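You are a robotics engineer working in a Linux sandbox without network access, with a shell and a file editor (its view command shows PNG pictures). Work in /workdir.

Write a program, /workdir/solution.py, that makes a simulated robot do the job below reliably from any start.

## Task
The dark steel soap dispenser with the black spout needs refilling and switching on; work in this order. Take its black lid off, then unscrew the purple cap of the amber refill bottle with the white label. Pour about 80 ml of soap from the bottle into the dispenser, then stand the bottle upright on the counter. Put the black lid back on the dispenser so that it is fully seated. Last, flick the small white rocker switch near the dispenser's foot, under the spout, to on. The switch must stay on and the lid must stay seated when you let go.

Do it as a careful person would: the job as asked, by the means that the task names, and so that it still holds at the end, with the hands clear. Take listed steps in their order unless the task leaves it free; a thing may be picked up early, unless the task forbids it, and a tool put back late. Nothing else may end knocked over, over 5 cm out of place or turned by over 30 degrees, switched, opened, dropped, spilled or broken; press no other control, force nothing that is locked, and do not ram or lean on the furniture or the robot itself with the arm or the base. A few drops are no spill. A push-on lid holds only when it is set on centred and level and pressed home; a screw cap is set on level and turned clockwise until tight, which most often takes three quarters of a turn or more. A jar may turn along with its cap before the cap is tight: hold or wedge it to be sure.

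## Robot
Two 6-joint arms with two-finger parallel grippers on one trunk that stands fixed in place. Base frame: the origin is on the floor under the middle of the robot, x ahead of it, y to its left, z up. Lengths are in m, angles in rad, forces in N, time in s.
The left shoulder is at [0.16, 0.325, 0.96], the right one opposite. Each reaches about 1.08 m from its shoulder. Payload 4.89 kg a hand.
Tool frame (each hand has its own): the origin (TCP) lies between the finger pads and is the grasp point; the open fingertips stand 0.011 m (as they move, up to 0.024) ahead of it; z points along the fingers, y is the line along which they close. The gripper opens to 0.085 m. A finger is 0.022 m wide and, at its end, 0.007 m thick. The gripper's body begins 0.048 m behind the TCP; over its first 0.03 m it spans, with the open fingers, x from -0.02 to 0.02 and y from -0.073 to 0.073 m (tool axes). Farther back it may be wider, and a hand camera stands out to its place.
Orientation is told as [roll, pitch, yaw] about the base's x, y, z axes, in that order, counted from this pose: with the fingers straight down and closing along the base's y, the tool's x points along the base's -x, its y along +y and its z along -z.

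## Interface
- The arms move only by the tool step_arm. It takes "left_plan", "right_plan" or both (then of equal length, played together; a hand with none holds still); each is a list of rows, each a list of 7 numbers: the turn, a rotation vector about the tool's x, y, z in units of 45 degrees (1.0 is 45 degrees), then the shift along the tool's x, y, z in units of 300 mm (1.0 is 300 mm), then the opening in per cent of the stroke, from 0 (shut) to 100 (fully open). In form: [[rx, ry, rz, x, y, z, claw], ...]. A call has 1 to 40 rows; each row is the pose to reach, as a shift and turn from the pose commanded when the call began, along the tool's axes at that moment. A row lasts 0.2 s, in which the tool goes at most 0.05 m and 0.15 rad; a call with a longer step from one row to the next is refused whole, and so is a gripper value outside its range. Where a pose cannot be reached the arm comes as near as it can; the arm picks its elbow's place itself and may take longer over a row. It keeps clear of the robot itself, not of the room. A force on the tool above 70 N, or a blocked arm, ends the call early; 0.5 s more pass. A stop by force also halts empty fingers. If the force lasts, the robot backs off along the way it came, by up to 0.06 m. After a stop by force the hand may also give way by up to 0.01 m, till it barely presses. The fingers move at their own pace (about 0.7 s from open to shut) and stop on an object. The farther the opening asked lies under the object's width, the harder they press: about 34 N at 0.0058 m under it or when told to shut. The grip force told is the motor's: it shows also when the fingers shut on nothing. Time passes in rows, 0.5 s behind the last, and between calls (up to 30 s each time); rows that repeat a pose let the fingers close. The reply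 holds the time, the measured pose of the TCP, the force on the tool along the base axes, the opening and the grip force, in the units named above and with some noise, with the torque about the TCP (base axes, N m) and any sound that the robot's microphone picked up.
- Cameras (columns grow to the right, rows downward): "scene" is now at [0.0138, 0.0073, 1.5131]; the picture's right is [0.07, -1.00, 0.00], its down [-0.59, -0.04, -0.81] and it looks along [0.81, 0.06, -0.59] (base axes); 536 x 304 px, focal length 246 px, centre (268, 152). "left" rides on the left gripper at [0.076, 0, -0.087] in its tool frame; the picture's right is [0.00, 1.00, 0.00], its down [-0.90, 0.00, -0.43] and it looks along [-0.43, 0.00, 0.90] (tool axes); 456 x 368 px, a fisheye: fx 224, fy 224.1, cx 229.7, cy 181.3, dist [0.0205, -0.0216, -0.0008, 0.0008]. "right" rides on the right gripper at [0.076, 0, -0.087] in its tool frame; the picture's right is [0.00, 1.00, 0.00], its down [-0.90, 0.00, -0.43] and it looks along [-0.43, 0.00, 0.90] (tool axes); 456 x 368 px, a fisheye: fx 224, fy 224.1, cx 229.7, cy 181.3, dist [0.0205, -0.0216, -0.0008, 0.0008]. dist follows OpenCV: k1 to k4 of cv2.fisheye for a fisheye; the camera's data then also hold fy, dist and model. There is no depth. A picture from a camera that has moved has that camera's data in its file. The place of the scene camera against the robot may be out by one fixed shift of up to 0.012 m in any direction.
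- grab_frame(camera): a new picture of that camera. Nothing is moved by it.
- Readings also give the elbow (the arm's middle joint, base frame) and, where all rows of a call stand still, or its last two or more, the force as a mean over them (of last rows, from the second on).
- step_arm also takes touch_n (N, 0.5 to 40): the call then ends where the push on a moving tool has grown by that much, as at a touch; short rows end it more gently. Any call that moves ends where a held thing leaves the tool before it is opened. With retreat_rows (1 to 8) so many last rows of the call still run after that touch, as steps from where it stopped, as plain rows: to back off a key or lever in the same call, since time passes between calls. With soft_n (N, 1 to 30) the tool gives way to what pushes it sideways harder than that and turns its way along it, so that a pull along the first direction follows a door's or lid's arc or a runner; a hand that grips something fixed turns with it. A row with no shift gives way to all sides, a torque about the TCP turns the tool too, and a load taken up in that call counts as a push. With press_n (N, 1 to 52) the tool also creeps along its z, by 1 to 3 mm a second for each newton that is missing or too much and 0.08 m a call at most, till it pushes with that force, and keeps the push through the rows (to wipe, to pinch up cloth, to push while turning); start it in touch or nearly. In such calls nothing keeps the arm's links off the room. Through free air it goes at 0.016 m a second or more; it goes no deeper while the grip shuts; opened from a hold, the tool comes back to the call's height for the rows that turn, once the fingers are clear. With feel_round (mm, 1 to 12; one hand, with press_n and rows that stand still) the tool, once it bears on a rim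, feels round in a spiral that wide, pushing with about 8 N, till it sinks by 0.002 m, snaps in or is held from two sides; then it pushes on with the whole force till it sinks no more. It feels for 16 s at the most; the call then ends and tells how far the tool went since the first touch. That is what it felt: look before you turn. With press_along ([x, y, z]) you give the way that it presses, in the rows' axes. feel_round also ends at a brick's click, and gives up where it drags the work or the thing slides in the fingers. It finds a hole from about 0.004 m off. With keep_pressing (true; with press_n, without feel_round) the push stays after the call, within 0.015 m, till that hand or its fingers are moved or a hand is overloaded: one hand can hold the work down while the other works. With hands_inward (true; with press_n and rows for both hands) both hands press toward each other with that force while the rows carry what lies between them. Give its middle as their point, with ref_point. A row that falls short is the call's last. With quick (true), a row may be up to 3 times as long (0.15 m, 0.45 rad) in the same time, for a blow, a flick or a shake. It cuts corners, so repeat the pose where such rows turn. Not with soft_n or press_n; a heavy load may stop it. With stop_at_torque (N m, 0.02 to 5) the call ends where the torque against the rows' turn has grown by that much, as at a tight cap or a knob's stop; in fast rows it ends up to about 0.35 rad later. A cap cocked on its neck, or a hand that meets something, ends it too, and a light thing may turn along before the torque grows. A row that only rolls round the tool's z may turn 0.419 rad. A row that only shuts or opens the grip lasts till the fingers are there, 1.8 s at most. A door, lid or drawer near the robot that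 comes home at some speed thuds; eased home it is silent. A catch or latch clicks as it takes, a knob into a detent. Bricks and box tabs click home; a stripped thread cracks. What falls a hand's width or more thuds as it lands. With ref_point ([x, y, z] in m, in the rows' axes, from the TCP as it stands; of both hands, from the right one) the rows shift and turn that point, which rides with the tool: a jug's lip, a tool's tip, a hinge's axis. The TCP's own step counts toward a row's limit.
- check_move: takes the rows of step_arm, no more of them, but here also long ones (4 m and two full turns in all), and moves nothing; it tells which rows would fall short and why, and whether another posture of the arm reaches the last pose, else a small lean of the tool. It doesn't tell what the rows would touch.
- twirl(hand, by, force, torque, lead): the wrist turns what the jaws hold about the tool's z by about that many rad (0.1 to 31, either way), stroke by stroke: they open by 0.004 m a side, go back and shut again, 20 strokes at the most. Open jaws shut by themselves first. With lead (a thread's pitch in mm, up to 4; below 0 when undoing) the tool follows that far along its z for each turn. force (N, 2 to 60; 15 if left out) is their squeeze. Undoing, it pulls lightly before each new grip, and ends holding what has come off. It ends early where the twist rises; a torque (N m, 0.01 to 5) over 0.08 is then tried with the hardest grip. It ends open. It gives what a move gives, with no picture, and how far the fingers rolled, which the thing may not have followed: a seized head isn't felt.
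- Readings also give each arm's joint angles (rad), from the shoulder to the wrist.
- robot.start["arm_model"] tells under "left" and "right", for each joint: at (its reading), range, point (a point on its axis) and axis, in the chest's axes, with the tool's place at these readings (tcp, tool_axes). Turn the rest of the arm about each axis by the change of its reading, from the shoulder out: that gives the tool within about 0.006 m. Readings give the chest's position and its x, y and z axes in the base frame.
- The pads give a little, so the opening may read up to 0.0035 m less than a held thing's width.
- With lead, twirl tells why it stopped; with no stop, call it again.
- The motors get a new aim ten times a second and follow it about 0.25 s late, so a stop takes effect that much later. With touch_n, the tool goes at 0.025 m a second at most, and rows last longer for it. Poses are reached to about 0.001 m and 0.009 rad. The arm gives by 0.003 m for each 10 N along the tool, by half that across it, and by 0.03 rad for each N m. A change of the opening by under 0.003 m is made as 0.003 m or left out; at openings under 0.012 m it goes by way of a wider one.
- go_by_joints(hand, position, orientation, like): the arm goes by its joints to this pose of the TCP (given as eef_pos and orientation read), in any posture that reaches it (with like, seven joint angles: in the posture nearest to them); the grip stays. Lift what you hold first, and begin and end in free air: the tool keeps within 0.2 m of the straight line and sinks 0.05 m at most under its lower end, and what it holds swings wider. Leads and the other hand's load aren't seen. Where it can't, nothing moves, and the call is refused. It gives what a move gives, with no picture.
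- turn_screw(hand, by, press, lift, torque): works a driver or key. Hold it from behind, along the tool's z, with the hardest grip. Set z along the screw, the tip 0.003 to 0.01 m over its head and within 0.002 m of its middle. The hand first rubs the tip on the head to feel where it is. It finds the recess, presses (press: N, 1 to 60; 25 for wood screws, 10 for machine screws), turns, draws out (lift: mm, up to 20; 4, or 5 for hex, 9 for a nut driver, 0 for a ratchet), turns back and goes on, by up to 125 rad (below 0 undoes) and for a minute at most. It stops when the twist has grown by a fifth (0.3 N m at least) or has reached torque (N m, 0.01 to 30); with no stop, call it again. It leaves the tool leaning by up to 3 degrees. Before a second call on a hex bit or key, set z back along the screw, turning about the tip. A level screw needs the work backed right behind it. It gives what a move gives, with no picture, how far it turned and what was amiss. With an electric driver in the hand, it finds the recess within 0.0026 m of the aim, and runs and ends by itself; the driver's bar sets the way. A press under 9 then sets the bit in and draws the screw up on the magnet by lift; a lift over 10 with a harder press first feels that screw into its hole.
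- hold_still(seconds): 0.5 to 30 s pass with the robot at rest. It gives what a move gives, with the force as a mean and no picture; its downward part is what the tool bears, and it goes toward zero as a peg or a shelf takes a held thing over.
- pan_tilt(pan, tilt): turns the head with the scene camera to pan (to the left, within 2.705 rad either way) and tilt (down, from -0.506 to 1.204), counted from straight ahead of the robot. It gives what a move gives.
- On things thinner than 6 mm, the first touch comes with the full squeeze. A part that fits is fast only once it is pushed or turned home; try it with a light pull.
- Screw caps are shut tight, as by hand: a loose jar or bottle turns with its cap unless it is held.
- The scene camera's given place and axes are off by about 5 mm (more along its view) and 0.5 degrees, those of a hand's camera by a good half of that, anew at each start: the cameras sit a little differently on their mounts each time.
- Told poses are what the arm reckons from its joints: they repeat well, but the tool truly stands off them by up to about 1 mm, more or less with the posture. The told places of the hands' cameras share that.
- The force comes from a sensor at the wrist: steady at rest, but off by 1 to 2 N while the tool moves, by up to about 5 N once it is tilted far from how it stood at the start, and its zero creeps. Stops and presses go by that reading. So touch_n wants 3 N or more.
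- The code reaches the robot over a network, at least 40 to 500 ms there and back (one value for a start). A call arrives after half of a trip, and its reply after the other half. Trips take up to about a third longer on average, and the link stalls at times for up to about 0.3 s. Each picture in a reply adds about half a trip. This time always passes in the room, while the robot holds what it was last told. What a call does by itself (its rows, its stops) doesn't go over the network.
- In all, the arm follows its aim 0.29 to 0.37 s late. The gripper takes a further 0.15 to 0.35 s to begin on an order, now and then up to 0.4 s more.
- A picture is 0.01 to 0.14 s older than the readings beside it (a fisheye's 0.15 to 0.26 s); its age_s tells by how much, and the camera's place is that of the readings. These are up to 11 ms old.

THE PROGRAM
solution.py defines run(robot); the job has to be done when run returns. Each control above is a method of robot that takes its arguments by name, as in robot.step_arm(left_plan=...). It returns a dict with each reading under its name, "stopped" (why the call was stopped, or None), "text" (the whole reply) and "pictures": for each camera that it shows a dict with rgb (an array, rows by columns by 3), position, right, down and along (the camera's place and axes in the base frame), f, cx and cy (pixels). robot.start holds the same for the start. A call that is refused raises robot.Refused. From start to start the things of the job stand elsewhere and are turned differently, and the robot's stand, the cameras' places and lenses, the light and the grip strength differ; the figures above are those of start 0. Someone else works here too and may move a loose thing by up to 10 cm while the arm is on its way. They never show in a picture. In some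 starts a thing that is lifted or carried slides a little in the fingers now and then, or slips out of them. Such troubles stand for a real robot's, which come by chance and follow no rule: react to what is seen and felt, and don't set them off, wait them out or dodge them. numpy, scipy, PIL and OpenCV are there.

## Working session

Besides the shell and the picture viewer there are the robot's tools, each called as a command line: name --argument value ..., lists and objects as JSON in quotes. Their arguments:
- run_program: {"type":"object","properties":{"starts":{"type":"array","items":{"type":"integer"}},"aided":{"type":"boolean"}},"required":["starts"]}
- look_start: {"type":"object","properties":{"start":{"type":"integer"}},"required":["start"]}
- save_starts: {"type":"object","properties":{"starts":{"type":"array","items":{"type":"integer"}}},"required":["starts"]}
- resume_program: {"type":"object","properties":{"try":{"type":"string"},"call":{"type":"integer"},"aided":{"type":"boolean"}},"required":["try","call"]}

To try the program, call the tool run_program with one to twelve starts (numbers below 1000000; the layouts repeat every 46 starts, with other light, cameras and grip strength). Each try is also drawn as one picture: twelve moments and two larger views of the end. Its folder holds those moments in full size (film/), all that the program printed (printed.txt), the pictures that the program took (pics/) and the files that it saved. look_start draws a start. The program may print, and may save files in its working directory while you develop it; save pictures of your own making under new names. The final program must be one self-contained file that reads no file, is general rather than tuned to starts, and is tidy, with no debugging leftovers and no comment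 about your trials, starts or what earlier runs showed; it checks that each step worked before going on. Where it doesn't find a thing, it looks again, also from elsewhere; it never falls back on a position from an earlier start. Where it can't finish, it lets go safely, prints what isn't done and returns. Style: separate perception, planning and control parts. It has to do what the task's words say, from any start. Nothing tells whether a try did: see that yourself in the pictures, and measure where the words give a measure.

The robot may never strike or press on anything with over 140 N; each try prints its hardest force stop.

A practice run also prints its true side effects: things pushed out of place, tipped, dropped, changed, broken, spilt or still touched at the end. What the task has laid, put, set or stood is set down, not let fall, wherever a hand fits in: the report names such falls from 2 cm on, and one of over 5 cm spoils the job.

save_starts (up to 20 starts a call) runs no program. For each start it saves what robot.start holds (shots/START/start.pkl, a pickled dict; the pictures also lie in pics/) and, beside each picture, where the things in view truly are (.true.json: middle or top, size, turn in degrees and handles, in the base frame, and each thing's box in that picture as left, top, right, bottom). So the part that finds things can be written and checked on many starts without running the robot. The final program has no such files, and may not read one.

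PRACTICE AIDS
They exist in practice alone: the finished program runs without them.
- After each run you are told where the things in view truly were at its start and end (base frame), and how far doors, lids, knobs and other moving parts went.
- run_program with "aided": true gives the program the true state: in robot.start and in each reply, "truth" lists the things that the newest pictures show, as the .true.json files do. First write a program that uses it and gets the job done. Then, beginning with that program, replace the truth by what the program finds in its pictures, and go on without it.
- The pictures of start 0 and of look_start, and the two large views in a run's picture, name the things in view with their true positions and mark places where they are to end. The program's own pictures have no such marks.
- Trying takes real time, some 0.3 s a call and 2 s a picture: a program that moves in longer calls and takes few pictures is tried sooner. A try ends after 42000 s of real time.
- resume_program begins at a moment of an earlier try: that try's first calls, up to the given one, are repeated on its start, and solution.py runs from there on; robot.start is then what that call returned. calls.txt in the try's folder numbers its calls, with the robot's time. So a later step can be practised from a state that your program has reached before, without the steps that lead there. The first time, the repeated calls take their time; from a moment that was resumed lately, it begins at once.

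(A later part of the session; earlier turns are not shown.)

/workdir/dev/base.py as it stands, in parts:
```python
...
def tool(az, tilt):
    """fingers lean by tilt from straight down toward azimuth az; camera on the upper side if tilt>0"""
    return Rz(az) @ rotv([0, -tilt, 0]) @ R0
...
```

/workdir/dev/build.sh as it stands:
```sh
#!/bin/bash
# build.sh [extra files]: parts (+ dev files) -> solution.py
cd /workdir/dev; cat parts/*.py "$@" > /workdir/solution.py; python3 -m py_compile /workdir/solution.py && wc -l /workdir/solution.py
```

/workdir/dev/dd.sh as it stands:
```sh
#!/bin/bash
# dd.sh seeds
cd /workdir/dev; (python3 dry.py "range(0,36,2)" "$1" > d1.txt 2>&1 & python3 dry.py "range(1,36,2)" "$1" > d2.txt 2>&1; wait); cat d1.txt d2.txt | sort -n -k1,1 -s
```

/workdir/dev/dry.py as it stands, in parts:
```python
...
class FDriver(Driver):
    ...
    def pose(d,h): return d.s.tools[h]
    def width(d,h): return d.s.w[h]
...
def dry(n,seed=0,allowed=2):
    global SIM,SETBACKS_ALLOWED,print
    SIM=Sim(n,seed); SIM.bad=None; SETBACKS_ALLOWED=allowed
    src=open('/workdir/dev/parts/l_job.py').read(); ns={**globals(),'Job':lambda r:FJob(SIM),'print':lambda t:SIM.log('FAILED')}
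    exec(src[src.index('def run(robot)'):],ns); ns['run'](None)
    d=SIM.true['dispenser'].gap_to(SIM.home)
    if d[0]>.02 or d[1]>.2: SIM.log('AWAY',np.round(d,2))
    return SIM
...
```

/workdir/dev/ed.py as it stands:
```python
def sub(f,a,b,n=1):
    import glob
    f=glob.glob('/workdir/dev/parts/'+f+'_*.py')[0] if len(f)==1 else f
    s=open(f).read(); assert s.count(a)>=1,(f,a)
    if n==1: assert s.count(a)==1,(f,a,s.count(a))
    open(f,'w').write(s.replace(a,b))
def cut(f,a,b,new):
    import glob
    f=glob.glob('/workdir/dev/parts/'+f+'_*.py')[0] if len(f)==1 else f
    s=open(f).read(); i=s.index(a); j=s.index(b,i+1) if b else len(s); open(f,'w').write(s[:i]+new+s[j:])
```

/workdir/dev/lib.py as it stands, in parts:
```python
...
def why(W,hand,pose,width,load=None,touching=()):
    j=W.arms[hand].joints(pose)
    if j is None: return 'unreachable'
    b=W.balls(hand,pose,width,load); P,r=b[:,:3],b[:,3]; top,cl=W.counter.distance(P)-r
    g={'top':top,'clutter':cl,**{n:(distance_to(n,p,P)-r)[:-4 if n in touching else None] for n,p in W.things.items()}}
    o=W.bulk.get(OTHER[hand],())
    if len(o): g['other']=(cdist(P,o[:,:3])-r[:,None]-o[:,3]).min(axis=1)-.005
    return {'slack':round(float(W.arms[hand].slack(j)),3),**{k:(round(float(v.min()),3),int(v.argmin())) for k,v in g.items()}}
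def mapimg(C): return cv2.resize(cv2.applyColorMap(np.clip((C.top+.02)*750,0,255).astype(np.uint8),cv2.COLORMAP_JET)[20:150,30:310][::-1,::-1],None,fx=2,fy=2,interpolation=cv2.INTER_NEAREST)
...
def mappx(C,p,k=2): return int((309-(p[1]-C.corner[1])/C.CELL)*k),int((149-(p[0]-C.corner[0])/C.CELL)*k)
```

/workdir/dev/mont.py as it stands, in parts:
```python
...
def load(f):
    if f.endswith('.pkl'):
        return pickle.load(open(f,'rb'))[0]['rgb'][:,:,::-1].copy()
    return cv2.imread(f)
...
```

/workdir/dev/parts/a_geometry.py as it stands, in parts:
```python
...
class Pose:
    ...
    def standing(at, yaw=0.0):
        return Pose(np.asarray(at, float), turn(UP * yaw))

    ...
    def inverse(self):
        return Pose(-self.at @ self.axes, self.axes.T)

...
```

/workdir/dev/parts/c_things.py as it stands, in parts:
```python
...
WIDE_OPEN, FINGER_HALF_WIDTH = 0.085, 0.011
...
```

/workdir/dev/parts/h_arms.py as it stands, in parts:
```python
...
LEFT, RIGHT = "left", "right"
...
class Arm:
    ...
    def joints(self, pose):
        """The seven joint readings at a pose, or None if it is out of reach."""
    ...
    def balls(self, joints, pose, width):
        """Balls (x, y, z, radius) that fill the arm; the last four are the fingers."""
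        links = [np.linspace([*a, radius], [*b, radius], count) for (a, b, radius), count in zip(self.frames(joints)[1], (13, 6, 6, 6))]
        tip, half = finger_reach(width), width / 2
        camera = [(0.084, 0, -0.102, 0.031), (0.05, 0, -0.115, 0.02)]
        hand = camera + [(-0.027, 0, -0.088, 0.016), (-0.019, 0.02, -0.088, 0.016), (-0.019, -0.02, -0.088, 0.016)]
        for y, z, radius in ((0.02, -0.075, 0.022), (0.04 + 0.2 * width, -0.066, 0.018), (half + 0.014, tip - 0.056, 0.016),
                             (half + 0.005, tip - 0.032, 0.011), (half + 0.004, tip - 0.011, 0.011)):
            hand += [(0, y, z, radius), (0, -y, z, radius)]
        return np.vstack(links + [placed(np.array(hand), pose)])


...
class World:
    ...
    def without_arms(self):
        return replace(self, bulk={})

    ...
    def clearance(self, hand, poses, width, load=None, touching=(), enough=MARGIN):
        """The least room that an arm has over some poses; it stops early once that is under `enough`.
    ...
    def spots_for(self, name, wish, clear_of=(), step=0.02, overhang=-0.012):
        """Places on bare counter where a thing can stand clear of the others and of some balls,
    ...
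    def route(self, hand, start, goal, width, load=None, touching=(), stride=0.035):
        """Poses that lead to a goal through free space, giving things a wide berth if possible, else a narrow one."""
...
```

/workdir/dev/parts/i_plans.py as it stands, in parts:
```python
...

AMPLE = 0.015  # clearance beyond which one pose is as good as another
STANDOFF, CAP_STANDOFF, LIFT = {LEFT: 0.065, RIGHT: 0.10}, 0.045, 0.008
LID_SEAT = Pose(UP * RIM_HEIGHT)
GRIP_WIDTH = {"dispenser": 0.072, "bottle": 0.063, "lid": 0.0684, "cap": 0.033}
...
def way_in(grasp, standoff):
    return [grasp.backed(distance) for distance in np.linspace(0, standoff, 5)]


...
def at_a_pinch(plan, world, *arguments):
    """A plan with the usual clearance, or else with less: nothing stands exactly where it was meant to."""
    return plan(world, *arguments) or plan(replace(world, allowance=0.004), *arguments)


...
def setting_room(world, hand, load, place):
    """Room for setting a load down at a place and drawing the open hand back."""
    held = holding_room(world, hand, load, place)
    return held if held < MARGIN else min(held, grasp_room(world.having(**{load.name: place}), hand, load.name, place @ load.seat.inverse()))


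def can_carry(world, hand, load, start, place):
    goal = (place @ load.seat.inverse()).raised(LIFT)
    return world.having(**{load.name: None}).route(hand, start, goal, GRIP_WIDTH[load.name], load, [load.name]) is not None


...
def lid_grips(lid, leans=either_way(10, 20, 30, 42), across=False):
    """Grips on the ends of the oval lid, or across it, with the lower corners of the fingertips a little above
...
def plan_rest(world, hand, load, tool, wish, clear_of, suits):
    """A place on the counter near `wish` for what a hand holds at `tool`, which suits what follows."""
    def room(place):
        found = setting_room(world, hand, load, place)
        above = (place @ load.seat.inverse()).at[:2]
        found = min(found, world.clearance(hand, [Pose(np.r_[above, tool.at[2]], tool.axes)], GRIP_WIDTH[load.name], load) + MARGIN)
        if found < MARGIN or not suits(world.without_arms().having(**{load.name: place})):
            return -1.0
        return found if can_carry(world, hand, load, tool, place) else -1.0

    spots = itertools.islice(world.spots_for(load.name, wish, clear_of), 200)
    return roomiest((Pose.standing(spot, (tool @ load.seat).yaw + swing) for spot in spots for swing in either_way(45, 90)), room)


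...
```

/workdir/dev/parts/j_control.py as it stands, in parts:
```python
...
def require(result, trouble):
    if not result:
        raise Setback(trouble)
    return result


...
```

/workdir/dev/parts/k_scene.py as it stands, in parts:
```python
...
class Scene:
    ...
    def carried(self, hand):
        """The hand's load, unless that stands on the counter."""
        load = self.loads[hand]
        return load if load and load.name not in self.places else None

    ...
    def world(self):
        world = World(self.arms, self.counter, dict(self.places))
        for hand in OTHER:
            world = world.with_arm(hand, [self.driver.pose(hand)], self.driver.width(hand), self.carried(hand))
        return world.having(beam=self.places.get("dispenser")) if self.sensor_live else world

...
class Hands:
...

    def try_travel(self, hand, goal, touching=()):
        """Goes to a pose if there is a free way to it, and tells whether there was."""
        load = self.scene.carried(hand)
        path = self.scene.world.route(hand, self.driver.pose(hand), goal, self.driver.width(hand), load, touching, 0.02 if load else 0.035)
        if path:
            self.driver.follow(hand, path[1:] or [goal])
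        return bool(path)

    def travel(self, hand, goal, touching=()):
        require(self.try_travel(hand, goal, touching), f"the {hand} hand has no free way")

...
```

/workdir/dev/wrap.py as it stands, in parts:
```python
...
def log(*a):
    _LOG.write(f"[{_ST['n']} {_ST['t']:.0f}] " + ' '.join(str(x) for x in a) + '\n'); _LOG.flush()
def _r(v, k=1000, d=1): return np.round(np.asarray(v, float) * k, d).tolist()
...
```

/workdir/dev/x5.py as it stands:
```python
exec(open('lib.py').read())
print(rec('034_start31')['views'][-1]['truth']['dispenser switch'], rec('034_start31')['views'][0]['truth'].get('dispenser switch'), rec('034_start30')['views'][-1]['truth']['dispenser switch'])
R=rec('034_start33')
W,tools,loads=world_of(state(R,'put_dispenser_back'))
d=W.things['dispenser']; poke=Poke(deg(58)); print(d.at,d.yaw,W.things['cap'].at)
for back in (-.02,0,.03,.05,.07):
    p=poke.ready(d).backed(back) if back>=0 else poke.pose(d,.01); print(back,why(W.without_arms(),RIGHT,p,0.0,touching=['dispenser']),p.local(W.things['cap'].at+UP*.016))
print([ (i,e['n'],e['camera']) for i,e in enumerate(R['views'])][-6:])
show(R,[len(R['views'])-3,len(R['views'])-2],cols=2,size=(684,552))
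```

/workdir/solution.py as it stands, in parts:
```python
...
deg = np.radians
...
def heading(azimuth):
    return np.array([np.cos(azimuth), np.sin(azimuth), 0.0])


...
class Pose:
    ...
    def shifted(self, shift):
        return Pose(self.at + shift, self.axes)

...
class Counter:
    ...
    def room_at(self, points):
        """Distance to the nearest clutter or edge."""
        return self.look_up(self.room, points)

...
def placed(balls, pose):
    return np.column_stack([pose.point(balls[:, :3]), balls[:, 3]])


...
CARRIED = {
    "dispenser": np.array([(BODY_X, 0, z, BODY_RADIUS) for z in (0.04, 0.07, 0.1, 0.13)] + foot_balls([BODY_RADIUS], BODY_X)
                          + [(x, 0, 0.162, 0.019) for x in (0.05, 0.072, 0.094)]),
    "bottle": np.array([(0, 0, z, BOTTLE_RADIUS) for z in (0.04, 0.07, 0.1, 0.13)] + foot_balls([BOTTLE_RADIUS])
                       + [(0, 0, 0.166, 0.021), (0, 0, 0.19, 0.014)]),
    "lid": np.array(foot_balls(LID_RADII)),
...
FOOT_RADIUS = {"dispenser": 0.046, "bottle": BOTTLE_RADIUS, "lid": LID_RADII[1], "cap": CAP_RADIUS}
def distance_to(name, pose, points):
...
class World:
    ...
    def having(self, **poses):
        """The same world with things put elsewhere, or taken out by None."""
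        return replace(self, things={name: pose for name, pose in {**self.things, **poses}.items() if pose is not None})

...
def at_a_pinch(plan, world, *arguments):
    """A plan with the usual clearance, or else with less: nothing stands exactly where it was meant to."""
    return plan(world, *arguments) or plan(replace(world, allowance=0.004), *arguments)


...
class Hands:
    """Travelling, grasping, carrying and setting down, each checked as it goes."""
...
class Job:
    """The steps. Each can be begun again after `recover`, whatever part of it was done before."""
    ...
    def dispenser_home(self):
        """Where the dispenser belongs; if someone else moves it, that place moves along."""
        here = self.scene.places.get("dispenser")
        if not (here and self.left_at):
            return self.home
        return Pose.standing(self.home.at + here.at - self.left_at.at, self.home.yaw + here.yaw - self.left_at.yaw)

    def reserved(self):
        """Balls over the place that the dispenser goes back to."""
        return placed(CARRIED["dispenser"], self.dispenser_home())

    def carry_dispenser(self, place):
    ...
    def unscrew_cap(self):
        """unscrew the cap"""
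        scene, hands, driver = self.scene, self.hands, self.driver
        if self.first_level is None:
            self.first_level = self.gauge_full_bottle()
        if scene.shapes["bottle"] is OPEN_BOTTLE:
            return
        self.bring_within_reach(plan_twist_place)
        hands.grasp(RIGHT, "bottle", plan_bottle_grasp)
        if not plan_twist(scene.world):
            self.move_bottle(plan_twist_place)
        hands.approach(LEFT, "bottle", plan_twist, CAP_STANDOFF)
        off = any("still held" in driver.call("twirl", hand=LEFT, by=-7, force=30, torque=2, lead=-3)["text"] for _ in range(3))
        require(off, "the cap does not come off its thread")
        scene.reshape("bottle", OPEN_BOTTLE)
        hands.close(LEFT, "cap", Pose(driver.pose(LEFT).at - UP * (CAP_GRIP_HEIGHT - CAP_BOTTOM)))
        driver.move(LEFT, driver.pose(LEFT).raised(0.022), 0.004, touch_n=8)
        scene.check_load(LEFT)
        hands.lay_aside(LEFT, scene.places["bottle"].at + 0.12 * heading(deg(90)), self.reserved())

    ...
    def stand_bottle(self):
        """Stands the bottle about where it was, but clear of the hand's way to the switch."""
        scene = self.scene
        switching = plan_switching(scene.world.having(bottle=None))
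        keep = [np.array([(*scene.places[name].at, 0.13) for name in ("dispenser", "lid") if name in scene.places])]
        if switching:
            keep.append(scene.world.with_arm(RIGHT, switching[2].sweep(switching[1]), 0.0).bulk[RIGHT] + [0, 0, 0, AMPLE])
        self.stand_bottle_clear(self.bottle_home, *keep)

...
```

```bash
cd /workdir/dev && cat > x6.py <<'E'
exec(open('ed.py').read())
sub('h','''[(-0.027, 0, -0.088, 0.016), (-0.019, 0.02, -0.088, 0.016), (-0.019, -0.02, -0.088, 0.016)]''','''[(-0.035, 0, -0.096, 0.017), (-0.025, 0.025, -0.096, 0.017), (-0.025, -0.025, -0.096, 0.017)]''')
E
python3 x6.py; python3 x5.py | sed -n 3,5p; time Q=300 ./dd.sh "range(0,3)"; awk 'length>130{n++} length>120{m++} END{print n,m}' parts/*.py
```

```text
-0.02 {'slack': 0.05, 'top': (0.016, 33), 'clutter': (0.179, 45), 'dispenser': (0.022, 40), 'cap': (0.0, 33), 'bottle': (0.133, 13)} [-0.0466  0.0049 -0.0817]
0 {'slack': 0.051, 'top': (0.016, 33), 'clutter': (0.172, 45), 'dispenser': (0.036, 40), 'cap': (0.005, 34), 'bottle': (0.154, 13)} [-0.0395  0.0238 -0.0708]
0.03 {'slack': 0.055, 'top': (0.026, 33), 'clutter': (0.193, 45), 'dispenser': (0.064, 40), 'cap': (0.023, 40), 'bottle': (0.165, 13)} [-0.0395  0.0238 -0.0408]
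10 1 688  d(7,-0) |unsc b(33,22) |pour b(60,-28) |seat NUDGE lid [0.01 0.04] SETBACK no room to reach the lid ['grasp', 'approach'] |seat SETBACK the dispenser is out of reach ['g', 'bring_within_reach'] |seat SETBACK the dispenser is out of reach ['g', 'bring_within_reach'] FAILED AWAY [0.07 0.  ] 
36 89
real	2m51.028s
user	4m39.122s
sys	0m0.393s
```

```bash
cd /workdir/dev && cat > x5.py <<'E'
import sys; sys.argv=sys.argv[:1]
exec(open('dry.py').read())
s=dry(10,1)
W,tools,loads,j=s.bad
print({k:(p.at[:2],round(p.yaw,2)) for k,p in W.things.items()})
W=W.without_arms()
best=[]
for g in lid_grips(W.things['lid'])+lid_grips(W.things['lid'],across=True):
    best.append((round(float(W.clearance(LEFT,way_in(g,.065),WIDE_OPEN,touching=['lid'],enough=-1)),4),g))
best.sort(key=lambda b:-b[0])
for r,g in best[:4]: print(r,g.axes[:,2],why(W,LEFT,g,WIDE_OPEN,touching=['lid']))
im=mapimg(W.counter)
for n,p in W.things.items(): cv2.circle(im,mappx(W.counter,p.at),13,(255,255,255),1)
cv2.imwrite('/workdir/v/m.png',im)
E
python3 x5.py
```

```text
{'dispenser': (array([0.833 , 0.2351]), np.float64(-1.84)), 'lid': (array([0.7932, 0.4091]), np.float64(-1.06)), 'cap': (array([0.7477, 0.4436]), np.float64(0.0)), 'bottle': (array([ 0.8987, -0.2399]), np.float64(0.0))}
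0.0013 [ 0.2985  0.1669 -0.9397] {'slack': 0.063, 'top': (0.016, 44), 'clutter': (0.026, 33), 'dispenser': (0.066, 39), 'lid': (0.043, 40), 'cap': (0.001, 44), 'bottle': (0.545, 39)}
0.0011 [ 0.4364  0.244  -0.866 ] {'slack': 0.06, 'top': (0.016, 44), 'clutter': (0.034, 44), 'dispenser': (0.064, 39), 'lid': (0.042, 41), 'cap': (0.001, 44), 'bottle': (0.541, 39)}
0.001 [ 0.1516  0.0847 -0.9848] {'slack': 0.067, 'top': (0.015, 44), 'clutter': (0.008, 33), 'dispenser': (0.069, 39), 'lid': (0.043, 41), 'cap': (0.001, 44), 'bottle': (0.549, 39)}
0.0002 [ 0.5841  0.3265 -0.7431] {'slack': 0.012, 'top': (0.015, 44), 'clutter': (0.02, 31), 'dispenser': (0.062, 38), 'lid': (0.039, 41), 'cap': (0.0, 45), 'bottle': (0.537, 38)}
```

View /workdir/v/m.png

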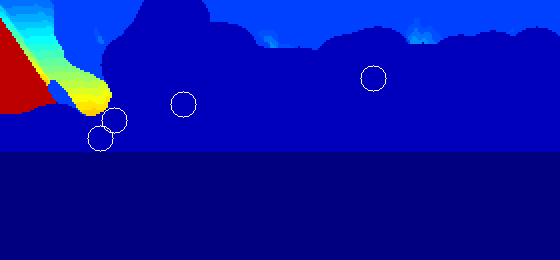

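```bash
cd /workdir/dev && cat > x6.py <<'E'
exec(open('ed.py').read())
sub('l','''    def reserved(self):
        """Balls over the place that the dispenser goes back to."""
        return placed(CARRIED["dispenser"], self.dispenser_home())
''','''    def reserved(self, **radii):
        """Balls over the place that the dispenser goes back to, and of the given radii round standing things."""
        places = self.scene.places
        surroundings = [(*places[name].at, radius) for name, radius in radii.items() if name in places]
        return np.vstack([placed(CARRIED["dispenser"], self.dispenser_home()), *surroundings])
''')
sub('l','heading(deg(90)), self.reserved())','heading(deg(90)), self.reserved(lid=0.08))')
sub('l','''keep = [np.array([(*scene.places[name].at, 0.13) for name in ("dispenser", "lid") if name in scene.places])]''','''keep = [self.reserved(dispenser=0.13, lid=0.13)]''')
E
python3 x6.py; cat > inject.py <<'E'

# ---- dev: pretend that things were nudged, by shifting the belief
_approach = Hands.approach
def _japproach(self, hand, name, *a, **k):
    sc = self.scene; rng = _ST.setdefault('rng', np.random.default_rng(int(abs(sc.places['dispenser'].at[0]) * 1e6)))
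    if rng.random() < 0.4 and not any(l and l.name == name for l in sc.loads.values()) and _ST.get('inj', 0) < 4 and _ST.get('lastinj') != (name, _ST['step']):
        W = sc.world; others = np.vstack(list(W.bulk.values()))
        for _ in range(100):
            d = rng.uniform(.04, .10) * heading(rng.uniform(0, 7)); p = sc.places[name].shifted(d); b = placed(CARRIED[name], p)
            if sc.counter.room_at(p.at) > FOOT_RADIUS[name] + .005 and all((distance_to(n, q, b[:, :3]) - b[:, 3]).min() > .02 for n, q in sc.places.items() if n != name) and (cdist(b[:, :3], others[:, :3]) - b[:, 3:] - others[:, 3]).min() > .02 and at_a_pinch(a[0], W.having(**{name: p})):
                sc.places[name] = p; _ST['inj'] = _ST.get('inj', 0) + 1; _ST['lastinj'] = (name, _ST['step']); log('INJECT', name, hand, _r(d, d=0))
                job = _ST['job']
                if name == 'dispenser' and job.left_at: job.left_at = job.left_at.shifted(d); job.home = job.home.shifted(d)
                break
    return _approach(self, hand, name, *a, **k)
Hands.approach = _japproach
_jinit = Job.__init__
def _ji(self, robot): _jinit(self, robot); _ST['job'] = self
Job.__init__ = _ji
SETBACKS_ALLOWED = 6
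E
./build.sh wrap.py inject.py; python3 -c "import ast;ast.parse(open('../solution.py').read())"; Q=300 ./dd.sh "[1]"
```

```text
2292 /workdir/solution.py
17 1 391  |unsc NUDGE bottle [-0.03  0.08] b(29,21) SETBACK the left hand has no free way ['set_down', 'travel'] FAILED {('left', 'bottle'): (-0.044, 'unscrew_cap', 'push')}
```

run_program --starts '[46,47,51,53,56,59]' --aided true

```text
start 46: the program ran to its end; ended at 345 s after 178 calls; force stops 0; side effects: none; picture: runs/035_start46/film.png
truly, at the start (base frame, m): sensor soap dispenser middle [0.819, 0.034, 0.961], turned 40.0 degrees; soap refill bottle middle [0.745, -0.325, 0.974], turned 112.0 degrees; counter top [1.03, -0.33, 0.875], turned -180.0 degrees
truly, at the end (base frame, m): sensor soap dispenser middle [0.819, 0.035, 0.961], turned 40.0 degrees; soap refill bottle middle [0.743, -0.546, 0.974], turned 94.0 degrees; counter top [1.03, -0.33, 0.875], turned -180.0 degrees; dispenser lid middle [0.795, 0.063, 1.032], turned 41.0 degrees; water jug middle [0.832, 0.478, 0.945], turned 20.0 degrees; bottle cap middle [0.797, 0.292, 0.883], turned 114.0 degrees
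truly, parts that move: care chest top drawer slides from 0 (shut) to 360 (open) mm: 0 at the start, 0 to 0 on the way, 0 at the end; care chest middle drawer slides from 0 (shut) to 360 (open) mm: 0 at the start, 0 to 0 on the way, 0 at the end; roller switch turns from -9 (shut) to 9 (open) degrees: -9 at the start, -9 to -9 on the way, -9 at the end; hair dryer switch slides from 0 (shut) to 22 (open) mm: 0 at the start, 0 to 0 on the way, 0 at the end; makeup chest top drawer slides from 0 (shut) to 360 (open) mm: 0 at the start, 0 to 0 on the way, 0 at the end; makeup chest middle drawer slides from 0 (shut) to 360 (open) mm: 0 at the start, 0 to 0 on the way, 0 at the end; dispenser switch turns from -9 (shut) to 9 (open) degrees: -9 at the start, -9 to 9 on the way, 9 at the end; flosser dial turns from 0 (shut) to 160 (open) degrees: 0 at the start, 0 to 0 on the way, 0 at the end

start 47: the program ran to its end; ended at 412 s after 204 calls; force stops 0; side effects: none; picture: runs/035_start47/film.png
truly, at the start (base frame, m): sensor soap dispenser middle [0.812, 0.046, 0.961], turned 5.0 degrees; soap refill bottle middle [0.736, -0.115, 0.974], turned -24.0 degrees; counter top [1.03, -0.38, 0.875], turned 180.0 degrees; bottle cap middle [0.736, -0.115, 1.068], turned -24.0 degrees; dispenser lid middle [0.809, 0.084, 1.032], turned 5.0 degrees
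truly, at the end (base frame, m): sensor soap dispenser middle [0.813, 0.049, 0.961], turned 6.0 degrees; soap refill bottle middle [0.775, -0.177, 0.974], turned -29.0 degrees; counter top [1.03, -0.38, 0.875], turned 180.0 degrees; dispenser lid middle [0.809, 0.086, 1.032], turned -177.0 degrees; bottle cap middle [0.712, 0.354, 0.883], turned -82.0 degrees; water jug middle [0.832, 0.428, 0.945], turned 20.0 degrees
truly, parts that move: care chest top drawer slides from 0 (shut) to 360 (open) mm: 0 at the start, 0 to 0 on the way, 0 at the end; dispenser switch turns from -9 (shut) to 9 (open) degrees: -9 at the start, -9 to 9 on the way, 9 at the end; care chest middle drawer slides from 0 (shut) to 360 (open) mm: 0 at the start, 0 to 0 on the way, 0 at the end; roller switch turns from -9 (shut) to 9 (open) degrees: -9 at the start, -9 to -9 on the way, -9 at the end; hair dryer switch slides from 0 (shut) to 22 (open) mm: 0 at the start, 0 to 0 on the way, 0 at the end; jet button slides from 0 (shut) to 3 (open) mm: -0 at the start, -0 to -0 on the way, -0 at the end; makeup chest top drawer slides from 0 (shut) to 360 (open) mm: 0 at the start, 0 to 0 on the way, 0 at the end; makeup chest middle drawer slides from 0 (shut) to 360 (open) mm: 0 at the start, 0 to 0 on the way, 0 at the end

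start 51: the program ran to its end; ended at 529 s after 230 calls; force stops 0; side effects: none; picture: runs/035_start51/film.png
truly, at the start (base frame, m): sensor soap dispenser middle [0.843, 0.248, 0.961], turned -32.0 degrees; soap refill bottle middle [0.783, -0.023, 0.974], turned -174.0 degrees; counter top [1.03, -0.33, 0.875], turned 180.0 degrees
truly, at the end (base frame, m): sensor soap dispenser middle [0.848, 0.244, 0.961], turned -30.0 degrees; soap refill bottle middle [0.816, -0.008, 0.974], turned -166.0 degrees; counter top [1.03, -0.33, 0.875], turned 180.0 degrees; dispenser lid middle [0.867, 0.277, 1.032], turned -33.0 degrees; water jug middle [0.832, 0.478, 0.945], turned 20.0 degrees; bottle cap middle [0.731, 0.195, 0.883], turned 76.0 degrees
truly, parts that move: care chest top drawer slides from 0 (shut) to 360 (open) mm: 0 at the start, 0 to 0 on the way, 0 at the end; jet button slides from 0 (shut) to 3 (open) mm: -0 at the start, -0 to -0 on the way, -0 at the end; flosser dial turns from 0 (shut) to 160 (open) degrees: 0 at the start, 0 to 0 on the way, 0 at the end; hair dryer switch slides from 0 (shut) to 22 (open) mm: 0 at the start, 0 to 0 on the way, 0 at the end; care chest middle drawer slides from 0 (shut) to 360 (open) mm: 0 at the start, 0 to 0 on the way, 0 at the end; makeup chest top drawer slides from 0 (shut) to 360 (open) mm: 0 at the start, 0 to 0 on the way, 0 at the end; dispenser switch turns from -9 (shut) to 9 (open) degrees: -9 at the start, -9 to 9 on the way, 9 at the end; roller switch turns from -9 (shut) to 9 (open) degrees: -9 at the start, -9 to -9 on the way, -9 at the end

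start 53: the program ran to its end; ended at 382 s after 196 calls; force stops 0; side effects: none; picture: runs/035_start53/film.png
truly, at the start (base frame, m): sensor soap dispenser middle [0.668, 0.188, 0.961], turned -110.0 degrees; soap refill bottle middle [0.819, -0.258, 0.974], turned -135.0 degrees; counter top [0.98, -0.33, 0.875], turned 180.0 degrees; dispenser lid middle [0.703, 0.176, 1.032], turned -110.0 degrees
truly, at the end (base frame, m): sensor soap dispenser middle [0.67, 0.188, 0.961], turned -111.0 degrees; soap refill bottle middle [0.82, -0.258, 0.974], turned -134.0 degrees; counter top [0.98, -0.33, 0.875], turned 180.0 degrees; dispenser lid middle [0.705, 0.174, 1.032], turned -112.0 degrees; water jug middle [0.782, 0.478, 0.945], turned 20.0 degrees
truly, parts that move: dispenser switch turns from -9 (shut) to 9 (open) degrees: -9 at the start, -9 to 9 on the way, 9 at the end; care chest top drawer slides from 0 (shut) to 360 (open) mm: 0 at the start, 0 to 0 on the way, 0 at the end; care chest middle drawer slides from 0 (shut) to 360 (open) mm: 0 at the start, 0 to 0 on the way, 0 at the end; flosser dial turns from 0 (shut) to 160 (open) degrees: 0 at the start, 0 to 0 on the way, 0 at the end; makeup chest top drawer slides from 0 (shut) to 360 (open) mm: 0 at the start, 0 to 0 on the way, 0 at the end; makeup chest middle drawer slides from 0 (shut) to 360 (open) mm: 0 at the start, 0 to 0 on the way, 0 at the end; cleaner button slides from 0 (shut) to 3 (open) mm: -0 at the start, -0 to -0 on the way, -0 at the end; roller switch turns from -9 (shut) to 9 (open) degrees: -9 at the start, -9 to -9 on the way, -9 at the end

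start 56: the program ran to its end; ended at 470 s after 228 calls; force stops 0; side effects: none; picture: runs/035_start56/film.png
truly, at the start (base frame, m): sensor soap dispenser middle [0.882, 0.228, 0.961], turned -16.0 degrees; soap refill bottle middle [0.897, -0.245, 0.974], turned 163.0 degrees; counter top [1.08, -0.33, 0.875], turned 180.0 degrees
truly, at the end (base frame, m): sensor soap dispenser middle [0.88, 0.23, 0.961], turned -16.0 degrees; soap refill bottle middle [0.898, -0.242, 0.974], turned 167.0 degrees; counter top [1.08, -0.33, 0.875], turned 180.0 degrees; dispenser lid middle [0.891, 0.266, 1.032], turned -15.0 degrees; bottle cap middle [0.745, 0.466, 0.883], turned 72.0 degrees; water jug middle [0.882, 0.478, 0.945], turned 20.0 degrees
truly, parts that move: care chest top drawer slides from 0 (shut) to 360 (open) mm: 0 at the start, 0 to 0 on the way, 0 at the end; jet button slides from 0 (shut) to 3 (open) mm: -0 at the start, -0 to -0 on the way, -0 at the end; flosser dial turns from 0 (shut) to 160 (open) degrees: 0 at the start, 0 to 0 on the way, 0 at the end; hair dryer switch slides from 0 (shut) to 22 (open) mm: 0 at the start, 0 to 0 on the way, 0 at the end; care chest middle drawer slides from 0 (shut) to 360 (open) mm: 0 at the start, 0 to 0 on the way, 0 at the end; dispenser switch turns from -9 (shut) to 9 (open) degrees: -9 at the start, -9 to 9 on the way, 9 at the end; makeup chest top drawer slides from 0 (shut) to 360 (open) mm: 0 at the start, 0 to 0 on the way, 0 at the end; makeup chest middle drawer slides from 0 (shut) to 360 (open) mm: 0 at the start, 0 to 0 on the way, 0 at the end

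start 59: the program ran to its end; ended at 383 s after 217 calls; force stops 0; side effects: none; picture: runs/035_start59/film.png
truly, at the start (base frame, m): sensor soap dispenser middle [0.764, 0.203, 0.961], turned 136.0 degrees; soap refill bottle middle [0.815, 0.001, 0.974], turned -30.0 degrees; counter top [1.03, -0.33, 0.875], turned 180.0 degrees
truly, at the end (base frame, m): sensor soap dispenser middle [0.764, 0.204, 0.961], turned 136.0 degrees; soap refill bottle middle [0.813, -0.019, 0.974], turned -31.0 degrees; counter top [1.03, -0.33, 0.875], turned 180.0 degrees; dispenser lid middle [0.738, 0.177, 1.032], turned 135.0 degrees; water jug middle [0.832, 0.478, 0.945], turned 20.0 degrees
truly, parts that move: care chest top drawer slides from 0 (shut) to 360 (open) mm: 0 at the start, 0 to 0 on the way, 0 at the end; care chest middle drawer slides from 0 (shut) to 360 (open) mm: 0 at the start, 0 to 0 on the way, 0 at the end; flosser dial turns from 0 (shut) to 160 (open) degrees: 0 at the start, 0 to 0 on the way, 0 at the end; dispenser switch turns from -9 (shut) to 9 (open) degrees: -9 at the start, -9 to 9 on the way, 9 at the end; jet button slides from 0 (shut) to 3 (open) mm: -0 at the start, -0 to -0 on the way, -0 at the end; makeup chest top drawer slides from 0 (shut) to 360 (open) mm: 0 at the start, 0 to 0 on the way, 0 at the end; roller switch turns from -9 (shut) to 9 (open) degrees: -9 at the start, -9 to -9 on the way, -9 at the end; makeup chest middle drawer slides from 0 (shut) to 360 (open) mm: 0 at the start, 0 to 0 on the way, 0 at the end
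```

```bash
cd /workdir/dev && ./lg.sh 035 | cut -c1-260
```

```text
#### 035_start46
|find_t@0|take_l@12|unscre@43 gauge 32.7 12.8 v18|pour_s@78 tipped 124.5 gauge 1.0 0.0 v43|seat_l@110 snap|switch@144
[144 280] INJECT dispenser left [47.0, 8.0, 0.0]
[148 282] about dispenser left v56 0.10 -> 0.66 [-46.0, -9.0, 1.0] click poke -58.0 10 0.0 True|put_di@174
#### 035_start47
|find_t@0|take_l@12|unscre@45 gauge 30.5 5.5 v24
[61 116] INJECT bottle right [78.0, -17.0, 0.0]
[65 119] about bottle right v25 0.17 -> 0.63 [-78.0, 19.0, -1.0]|pour_s@97 tipped 125.0 gauge 11.8 1.1 v56|seat_l@138
[138 293] INJECT lid left [96.0, 9.0, 0.0]
[142 298] about lid left v57 0.10 -> 0.78 [-96.0, -9.0, -0.0] snap|switch@178 click poke -58.0 10 0.0 True|put_di@200
#### 035_start51
|find_t@0|take_l@12
[16 36] INJECT dispenser left [87.0, 23.0, 0.0]
[20 42] about dispenser left v5 0.06 -> 0.68 [-87.0, -22.0, 1.0]
[33 71] SLID dispenser [8.5, -0.8, 5.5] 2.7 s 0.53
[33 71] load dispenser v12 s 0.53 sh 0.63 w 0.0721 err [-3.2, 7.1, 1.6] yaw -0.3 lean 2.9 seat [11.5, -1.1, 137.3]
[35 74] load dispenser v13 s 0.54 sh 0.62 w 0.0721 err [-1.6, 3.2, -0.2] yaw -0.1 lean 0.3 seat [11.5, -1.1, 137.0] carried disp to [-60.0, -1.0, 0.0] 45.0|unscre@89 gauge 32.6 14.3 v34|pour_s@124 tipped 124.8
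[143 344] SLID bottle [-3.7, -0.2, 7.8] 4.1 s 0.67
[143 344] load bottle v55 s 0.67 sh 0.51 w 0.0616 err [2.6, 5.0, 0.8] yaw lean 4.0 seat [-102.9, -0.4, 18.0]
[145 351] SLID bottle [-3.2, 0.4, -1.5] 0.3 s 0.64
[145 351] load bottle v56 s 0.64 sh 0.49 w 0.0616 err [4.8, 2.0, 0.4] yaw lean 0.3 seat [-106.0, 0.1, 16.5] gauge 13.6 0.8 v59|seat_l@156
[156 377] INJECT lid left [41.0, 3.0, 0.0]
[160 384] about lid left v60 0.05 -> 0.68 [-42.0, -4.0, -0.0]
[176 417] track dispenser left v70 s 0.20 sh 1.00 err [-0.9, 0.5, 0.1] yaw 1.3 lean 0.0 2.3s snap|switch@197 click poke -58.0 10 0.0 True|put_di@221 carried disp to [0.0, 0.0, 0.0] 0.0
#### 035_start53
|find_t@0|take_l@12|unscre@45 gauge 33.5 3.6 v23|pour_s@93 tipped 121.2 gauge 12.5 0.5 v52|seat_l@132 snap|switch@167 click poke 65.0 10 0.0 True|put_di@192
#### 035_start56
|find_t@0|take_l@12
[18 39] track dispenser left v5 s 0.68 sh 1.00 err [-0.7, 0.9, 3.3] yaw 0.4 lean 0.0
[20 41] track dispenser left v6 s 0.62 sh 1.00 err [-0.6, 0.6, 3.3] yaw 0.4 lean 0.0
[22 44] track dispenser left v7 s 0.67 sh 1.00 err [-0.5, 0.5, 3.3] yaw 0.5 lean 0.0
[24 47] track dispenser left v8 s 0.65 sh 0.82 err [-0.5, 0.5, 3.3] yaw 0.5 lean 0.0 carried disp to [-62.0, -30.0, 0.0] -0.0
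[34 67] INJECT dispenser right [-61.0, 36.0, 0.0]
[38 73] about dispenser right v11 0.16 -> 0.76 [59.0, -34.0, -0.0]
[63 120] SLID lid [-0.2, 0.2, 6.4] 0.5 s 0.61|unscre@72 gauge 32.4 12.3 v28|pour_s@107 tipped 125.0 gauge 15.0 1.7 v53|seat_l@139
[139 311] INJECT lid left [58.0, 24.0, 0.0]
[143 316] about lid left v54 0.15 -> 0.80 [-57.0, -25.0, -1.0]
[161 347] track dispenser left v65 s 0.21 sh 1.00 err [-0.1, 0.2, 1.5] yaw 1.3 lean 0.0 3.1s
[166 353] track dispenser left v69 s 0.21 sh 1.00 err [0.0, -0.0, 1.5] yaw 0.1 lean 0.0 3.0s snap|switch@184 click poke -65.0 10 0.0 True|put_di@209 carried disp to [-1.0, -1.0, 0.0] 0.0
#### 035_start59
|find_t@0|take_l@12|unscre@45 gauge 34.0 8.3 v24|pour_s@95 tipped 119.7 gauge 13.9 0.6 v54|seat_l@136
[153 284] track dispenser left v63 s 0.28 sh 1.00 err [0.7, -0.2, -0.1] yaw 0.6 lean 0.0 3.1s
[158 289] track dispenser left v67 s 0.33 sh 1.00 err [0.6, -0.3, -0.1] yaw -0.0 lean 0.0 3.0s snap|switch@176 carried disp to [0.0, 0.0, 0.0] 75.0 click poke 65.0 10 0.0 True|put_di@208 carried disp to [0.0, 0.0, 0.0] 0.0
```

```bash
cd /workdir/dev && cat > x5.py <<'E'
import sys; sys.argv=sys.argv[:1]
exec(open('dry.py').read())
_t=Hands.travel
def tr(h,hand,goal,touching=()):
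    try: _t(h,hand,goal,touching)
    except Setback:
        W=h.scene.world; load=h.scene.carried(hand); st=h.driver.pose(hand); w=h.driver.width(hand)
        print('FAIL',hand,st.at,goal.at,why(W,hand,st,w,load,touching),why(W,hand,goal,w,load,touching),W.arms[hand].joints(st),W.arms[hand].joints(goal),[bool(W.route(hand,st,goal,w,load,touching,k)) for k in (.02,.035)],{k:p.at for k,p in W.things.items()}); raise
Hands.travel=tr
s=dry(17,1); print(s.out)
E
python3 x5.py
```

```text
FAIL left [ 0.7431 -0.018   1.1025] [0.8031 0.062  0.9025] {'slack': 0.017, 'top': (0.208, 52), 'clutter': (0.223, 0), 'dispenser': (0.134, 52), 'lid': (0.326, 52), 'bottle': (0.006, 52), 'other': (0.034, 53)} {'slack': 0.053, 'top': (0.008, 52), 'clutter': (0.089, 46), 'dispenser': (0.006, 39), 'lid': (0.182, 47), 'bottle': (0.015, 41), 'other': (0.027, 43)} [ 0.4045  0.8668  0.      0.4215  1.2882  1.5708 -0.1657] [ 0.286   0.8917  0.      0.8911  1.7829  1.5708 -1.855 ] [False, False] {'dispenser': array([0.7872, 0.1678, 0.873 ]), 'lid': array([0.7154, 0.2998, 0.873 ]), 'bottle': array([ 0.7431, -0.018 ,  0.873 ])}
FAIL left [ 0.7431 -0.018   1.1025] [0.8031 0.062  0.9025] {'slack': 0.017, 'top': (0.208, 52), 'clutter': (0.223, 0), 'dispenser': (0.134, 52), 'lid': (0.326, 52), 'bottle': (0.006, 52), 'other': (0.034, 53)} {'slack': 0.053, 'top': (0.008, 52), 'clutter': (0.089, 46), 'dispenser': (0.006, 39), 'lid': (0.182, 47), 'bottle': (0.015, 41), 'other': (0.027, 43)} [ 0.4045  0.8668  0.      0.4215  1.2882  1.5708 -0.1657] [ 0.286   0.8917  0.      0.8911  1.7829  1.5708 -1.855 ] [False, False] {'dispenser': array([0.7872, 0.1678, 0.873 ]), 'lid': array([0.7154, 0.2998, 0.873 ]), 'bottle': array([ 0.7431, -0.018 ,  0.873 ])}
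FAIL left [ 0.7431 -0.018   1.1025] [0.8031 0.062  0.9025] {'slack': 0.017, 'top': (0.208, 52), 'clutter': (0.223, 0), 'dispenser': (0.134, 52), 'lid': (0.326, 52), 'bottle': (0.006, 52), 'other': (0.034, 53)} {'slack': 0.053, 'top': (0.008, 52), 'clutter': (0.089, 46), 'dispenser': (0.006, 39), 'lid': (0.182, 47), 'bottle': (0.015, 41), 'other': (0.027, 43)} [ 0.4045  0.8668  0.      0.4215  1.2882  1.5708 -0.1657] [ 0.286   0.8917  0.      0.8911  1.7829  1.5708 -1.855 ] [False, False] {'dispenser': array([0.7872, 0.1678, 0.873 ]), 'lid': array([0.7154, 0.2998, 0.873 ]), 'bottle': array([ 0.7431, -0.018 ,  0.873 ])}
FAIL left [ 0.7431 -0.018   1.1025] [0.8031 0.062  0.9025] {'slack': 0.017, 'top': (0.208, 52), 'clutter': (0.223, 0), 'dispenser': (0.134, 52), 'lid': (0.326, 52), 'bottle': (0.006, 52), 'other': (0.034, 53)} {'slack': 0.053, 'top': (0.008, 52), 'clutter': (0.089, 46), 'dispenser': (0.006, 39), 'lid': (0.182, 47), 'bottle': (0.015, 41), 'other': (0.027, 43)} [ 0.4045  0.8668  0.      0.4215  1.2882  1.5708 -0.1657] [ 0.286   0.8917  0.      0.8911  1.7829  1.5708 -1.855 ] [False, False] {'dispenser': array([0.7872, 0.1678, 0.873 ]), 'lid': array([0.7154, 0.2998, 0.873 ]), 'bottle': array([ 0.7431, -0.018 ,  0.873 ])}
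['|find', '|take', '|unsc', 'NUDGE bottle [-0.03  0.08]', 'b(29,21)', "SETBACK the left hand has no free way ['set_down', 'travel']", 'FAILED']
```

```bash
cd /workdir/dev && cat > x5.py <<'E'
import sys; sys.argv=sys.argv[:1]
exec(open('dry.py').read())
_p=plan_rest
def plan_rest(world, hand, load, tool, wish, clear_of, suits):
    r=_p(world, hand, load, tool, wish, clear_of, suits)
    if load.name=='cap' and not hasattr(SIM,'said'):
        print('allow',world.allowance,r and r.at)
        if world.allowance: SIM.said=1
        else:
          for k,spot in enumerate(itertools.islice(world.spots_for(load.name, wish, clear_of),0,200,12)):
            pl=Pose.standing(spot,(tool@load.seat).yaw); above=(pl@load.seat.inverse()).at[:2]
            print(spot[:2],round(setting_room(world,hand,load,pl),3),round(world.clearance(hand,[Pose(np.r_[above,tool.at[2]],tool.axes)],.033,load),3),can_carry(world,hand,load,tool,pl))
    return r
s=dry(17,1,0)
E
python3 x5.py
```

```text
allow 0.0 None
[0.7431 0.082 ] -0.012 0.053 False
[0.7831 0.062 ] -0.008 0.021 False
[0.8431 0.042 ] 0.014 -1.0 False
[0.8831 0.122 ] -0.031 -1.0 False
[0.8631 0.002 ] -0.001 -1.0 False
[ 0.8431 -0.038 ] -1.0 -1.0 False
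[0.8631 0.242 ] -0.027 0.007 False
[0.9031 0.222 ] -0.024 -1.0 False
[0.9431 0.162 ] -1.0 -1.0 False
[ 0.7431 -0.118 ] -0.05 -1.0 False
[ 0.8831 -0.038 ] -1.0 -1.0 False
[0.9031 0.282 ] -0.031 -1.0 False
[ 0.8831 -0.058 ] -1.0 -1.0 False
[0.9631 0.242 ] -1.0 -1.0 False
[1.0031 0.182 ] -1.0 -1.0 False
[ 0.7031 -0.178 ] -0.032 -1.0 False
[0.9631 0.102 ] -1.0 -1.0 False
allow 0.004 [0.8031 0.062  0.873 ]
```

```bash
cd /workdir/dev && cat > x6.py <<'E'
exec(open('ed.py').read())
sub('k','''    def try_travel(self, hand, goal, touching=()):''','''    def try_travel(self, hand, goal, touching=(), allowance=0.0):''')
sub('k','''        load = self.scene.carried(hand)
        path = self.scene.world.route(hand,''','''        load, world = self.scene.carried(hand), replace(self.scene.world, allowance=allowance)
        path = world.route(hand,''')
sub('k','''        require(self.try_travel(hand, goal, touching), f"the {hand} hand has no free way")''','''        arrived = self.try_travel(hand, goal, touching) or self.try_travel(hand, goal, touching, PINCH)
        require(arrived, f"the {hand} hand has no free way")''')
sub('i','replace(world, allowance=0.004)','replace(world, allowance=PINCH)')
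sub('i','''AMPLE = 0.015  # clearance beyond which one pose is as good as another
''','''AMPLE = 0.015  # clearance beyond which one pose is as good as another
PINCH = 0.004  # how much of the margin may be given up where there is no other way
''')
sub('i','''world.spots_for(load.name, wish, clear_of), 200)''','''world.spots_for(load.name, wish, clear_of, 0.025), 400)''')
E
python3 x6.py; time Q=300 ./dd.sh "range(0,6)"
```

```text
4 5 806  d(4,45) b(13,-9) |unsc b(35,27) |pour b(45,-10) |seat |swit NUDGE dispenser [0.06 0.05] d(0,-15) poke58 |put_ d(3,-30) AWAY [0.07 0.  ] 
10 3 885  d(7,-0) NUDGE dispenser [0.06 0.02] SETBACK no room to reach the dispenser ['grasp', 'approach'] |take d(7,90) |unsc b(31,21) |pour b(31,-11) |seat |swit d(0,-45) poke-65 |put_ d(13,-30) AWAY [0.   0.25] 
real	5m15.891s
user	8m48.943s
sys	0m0.321s
```

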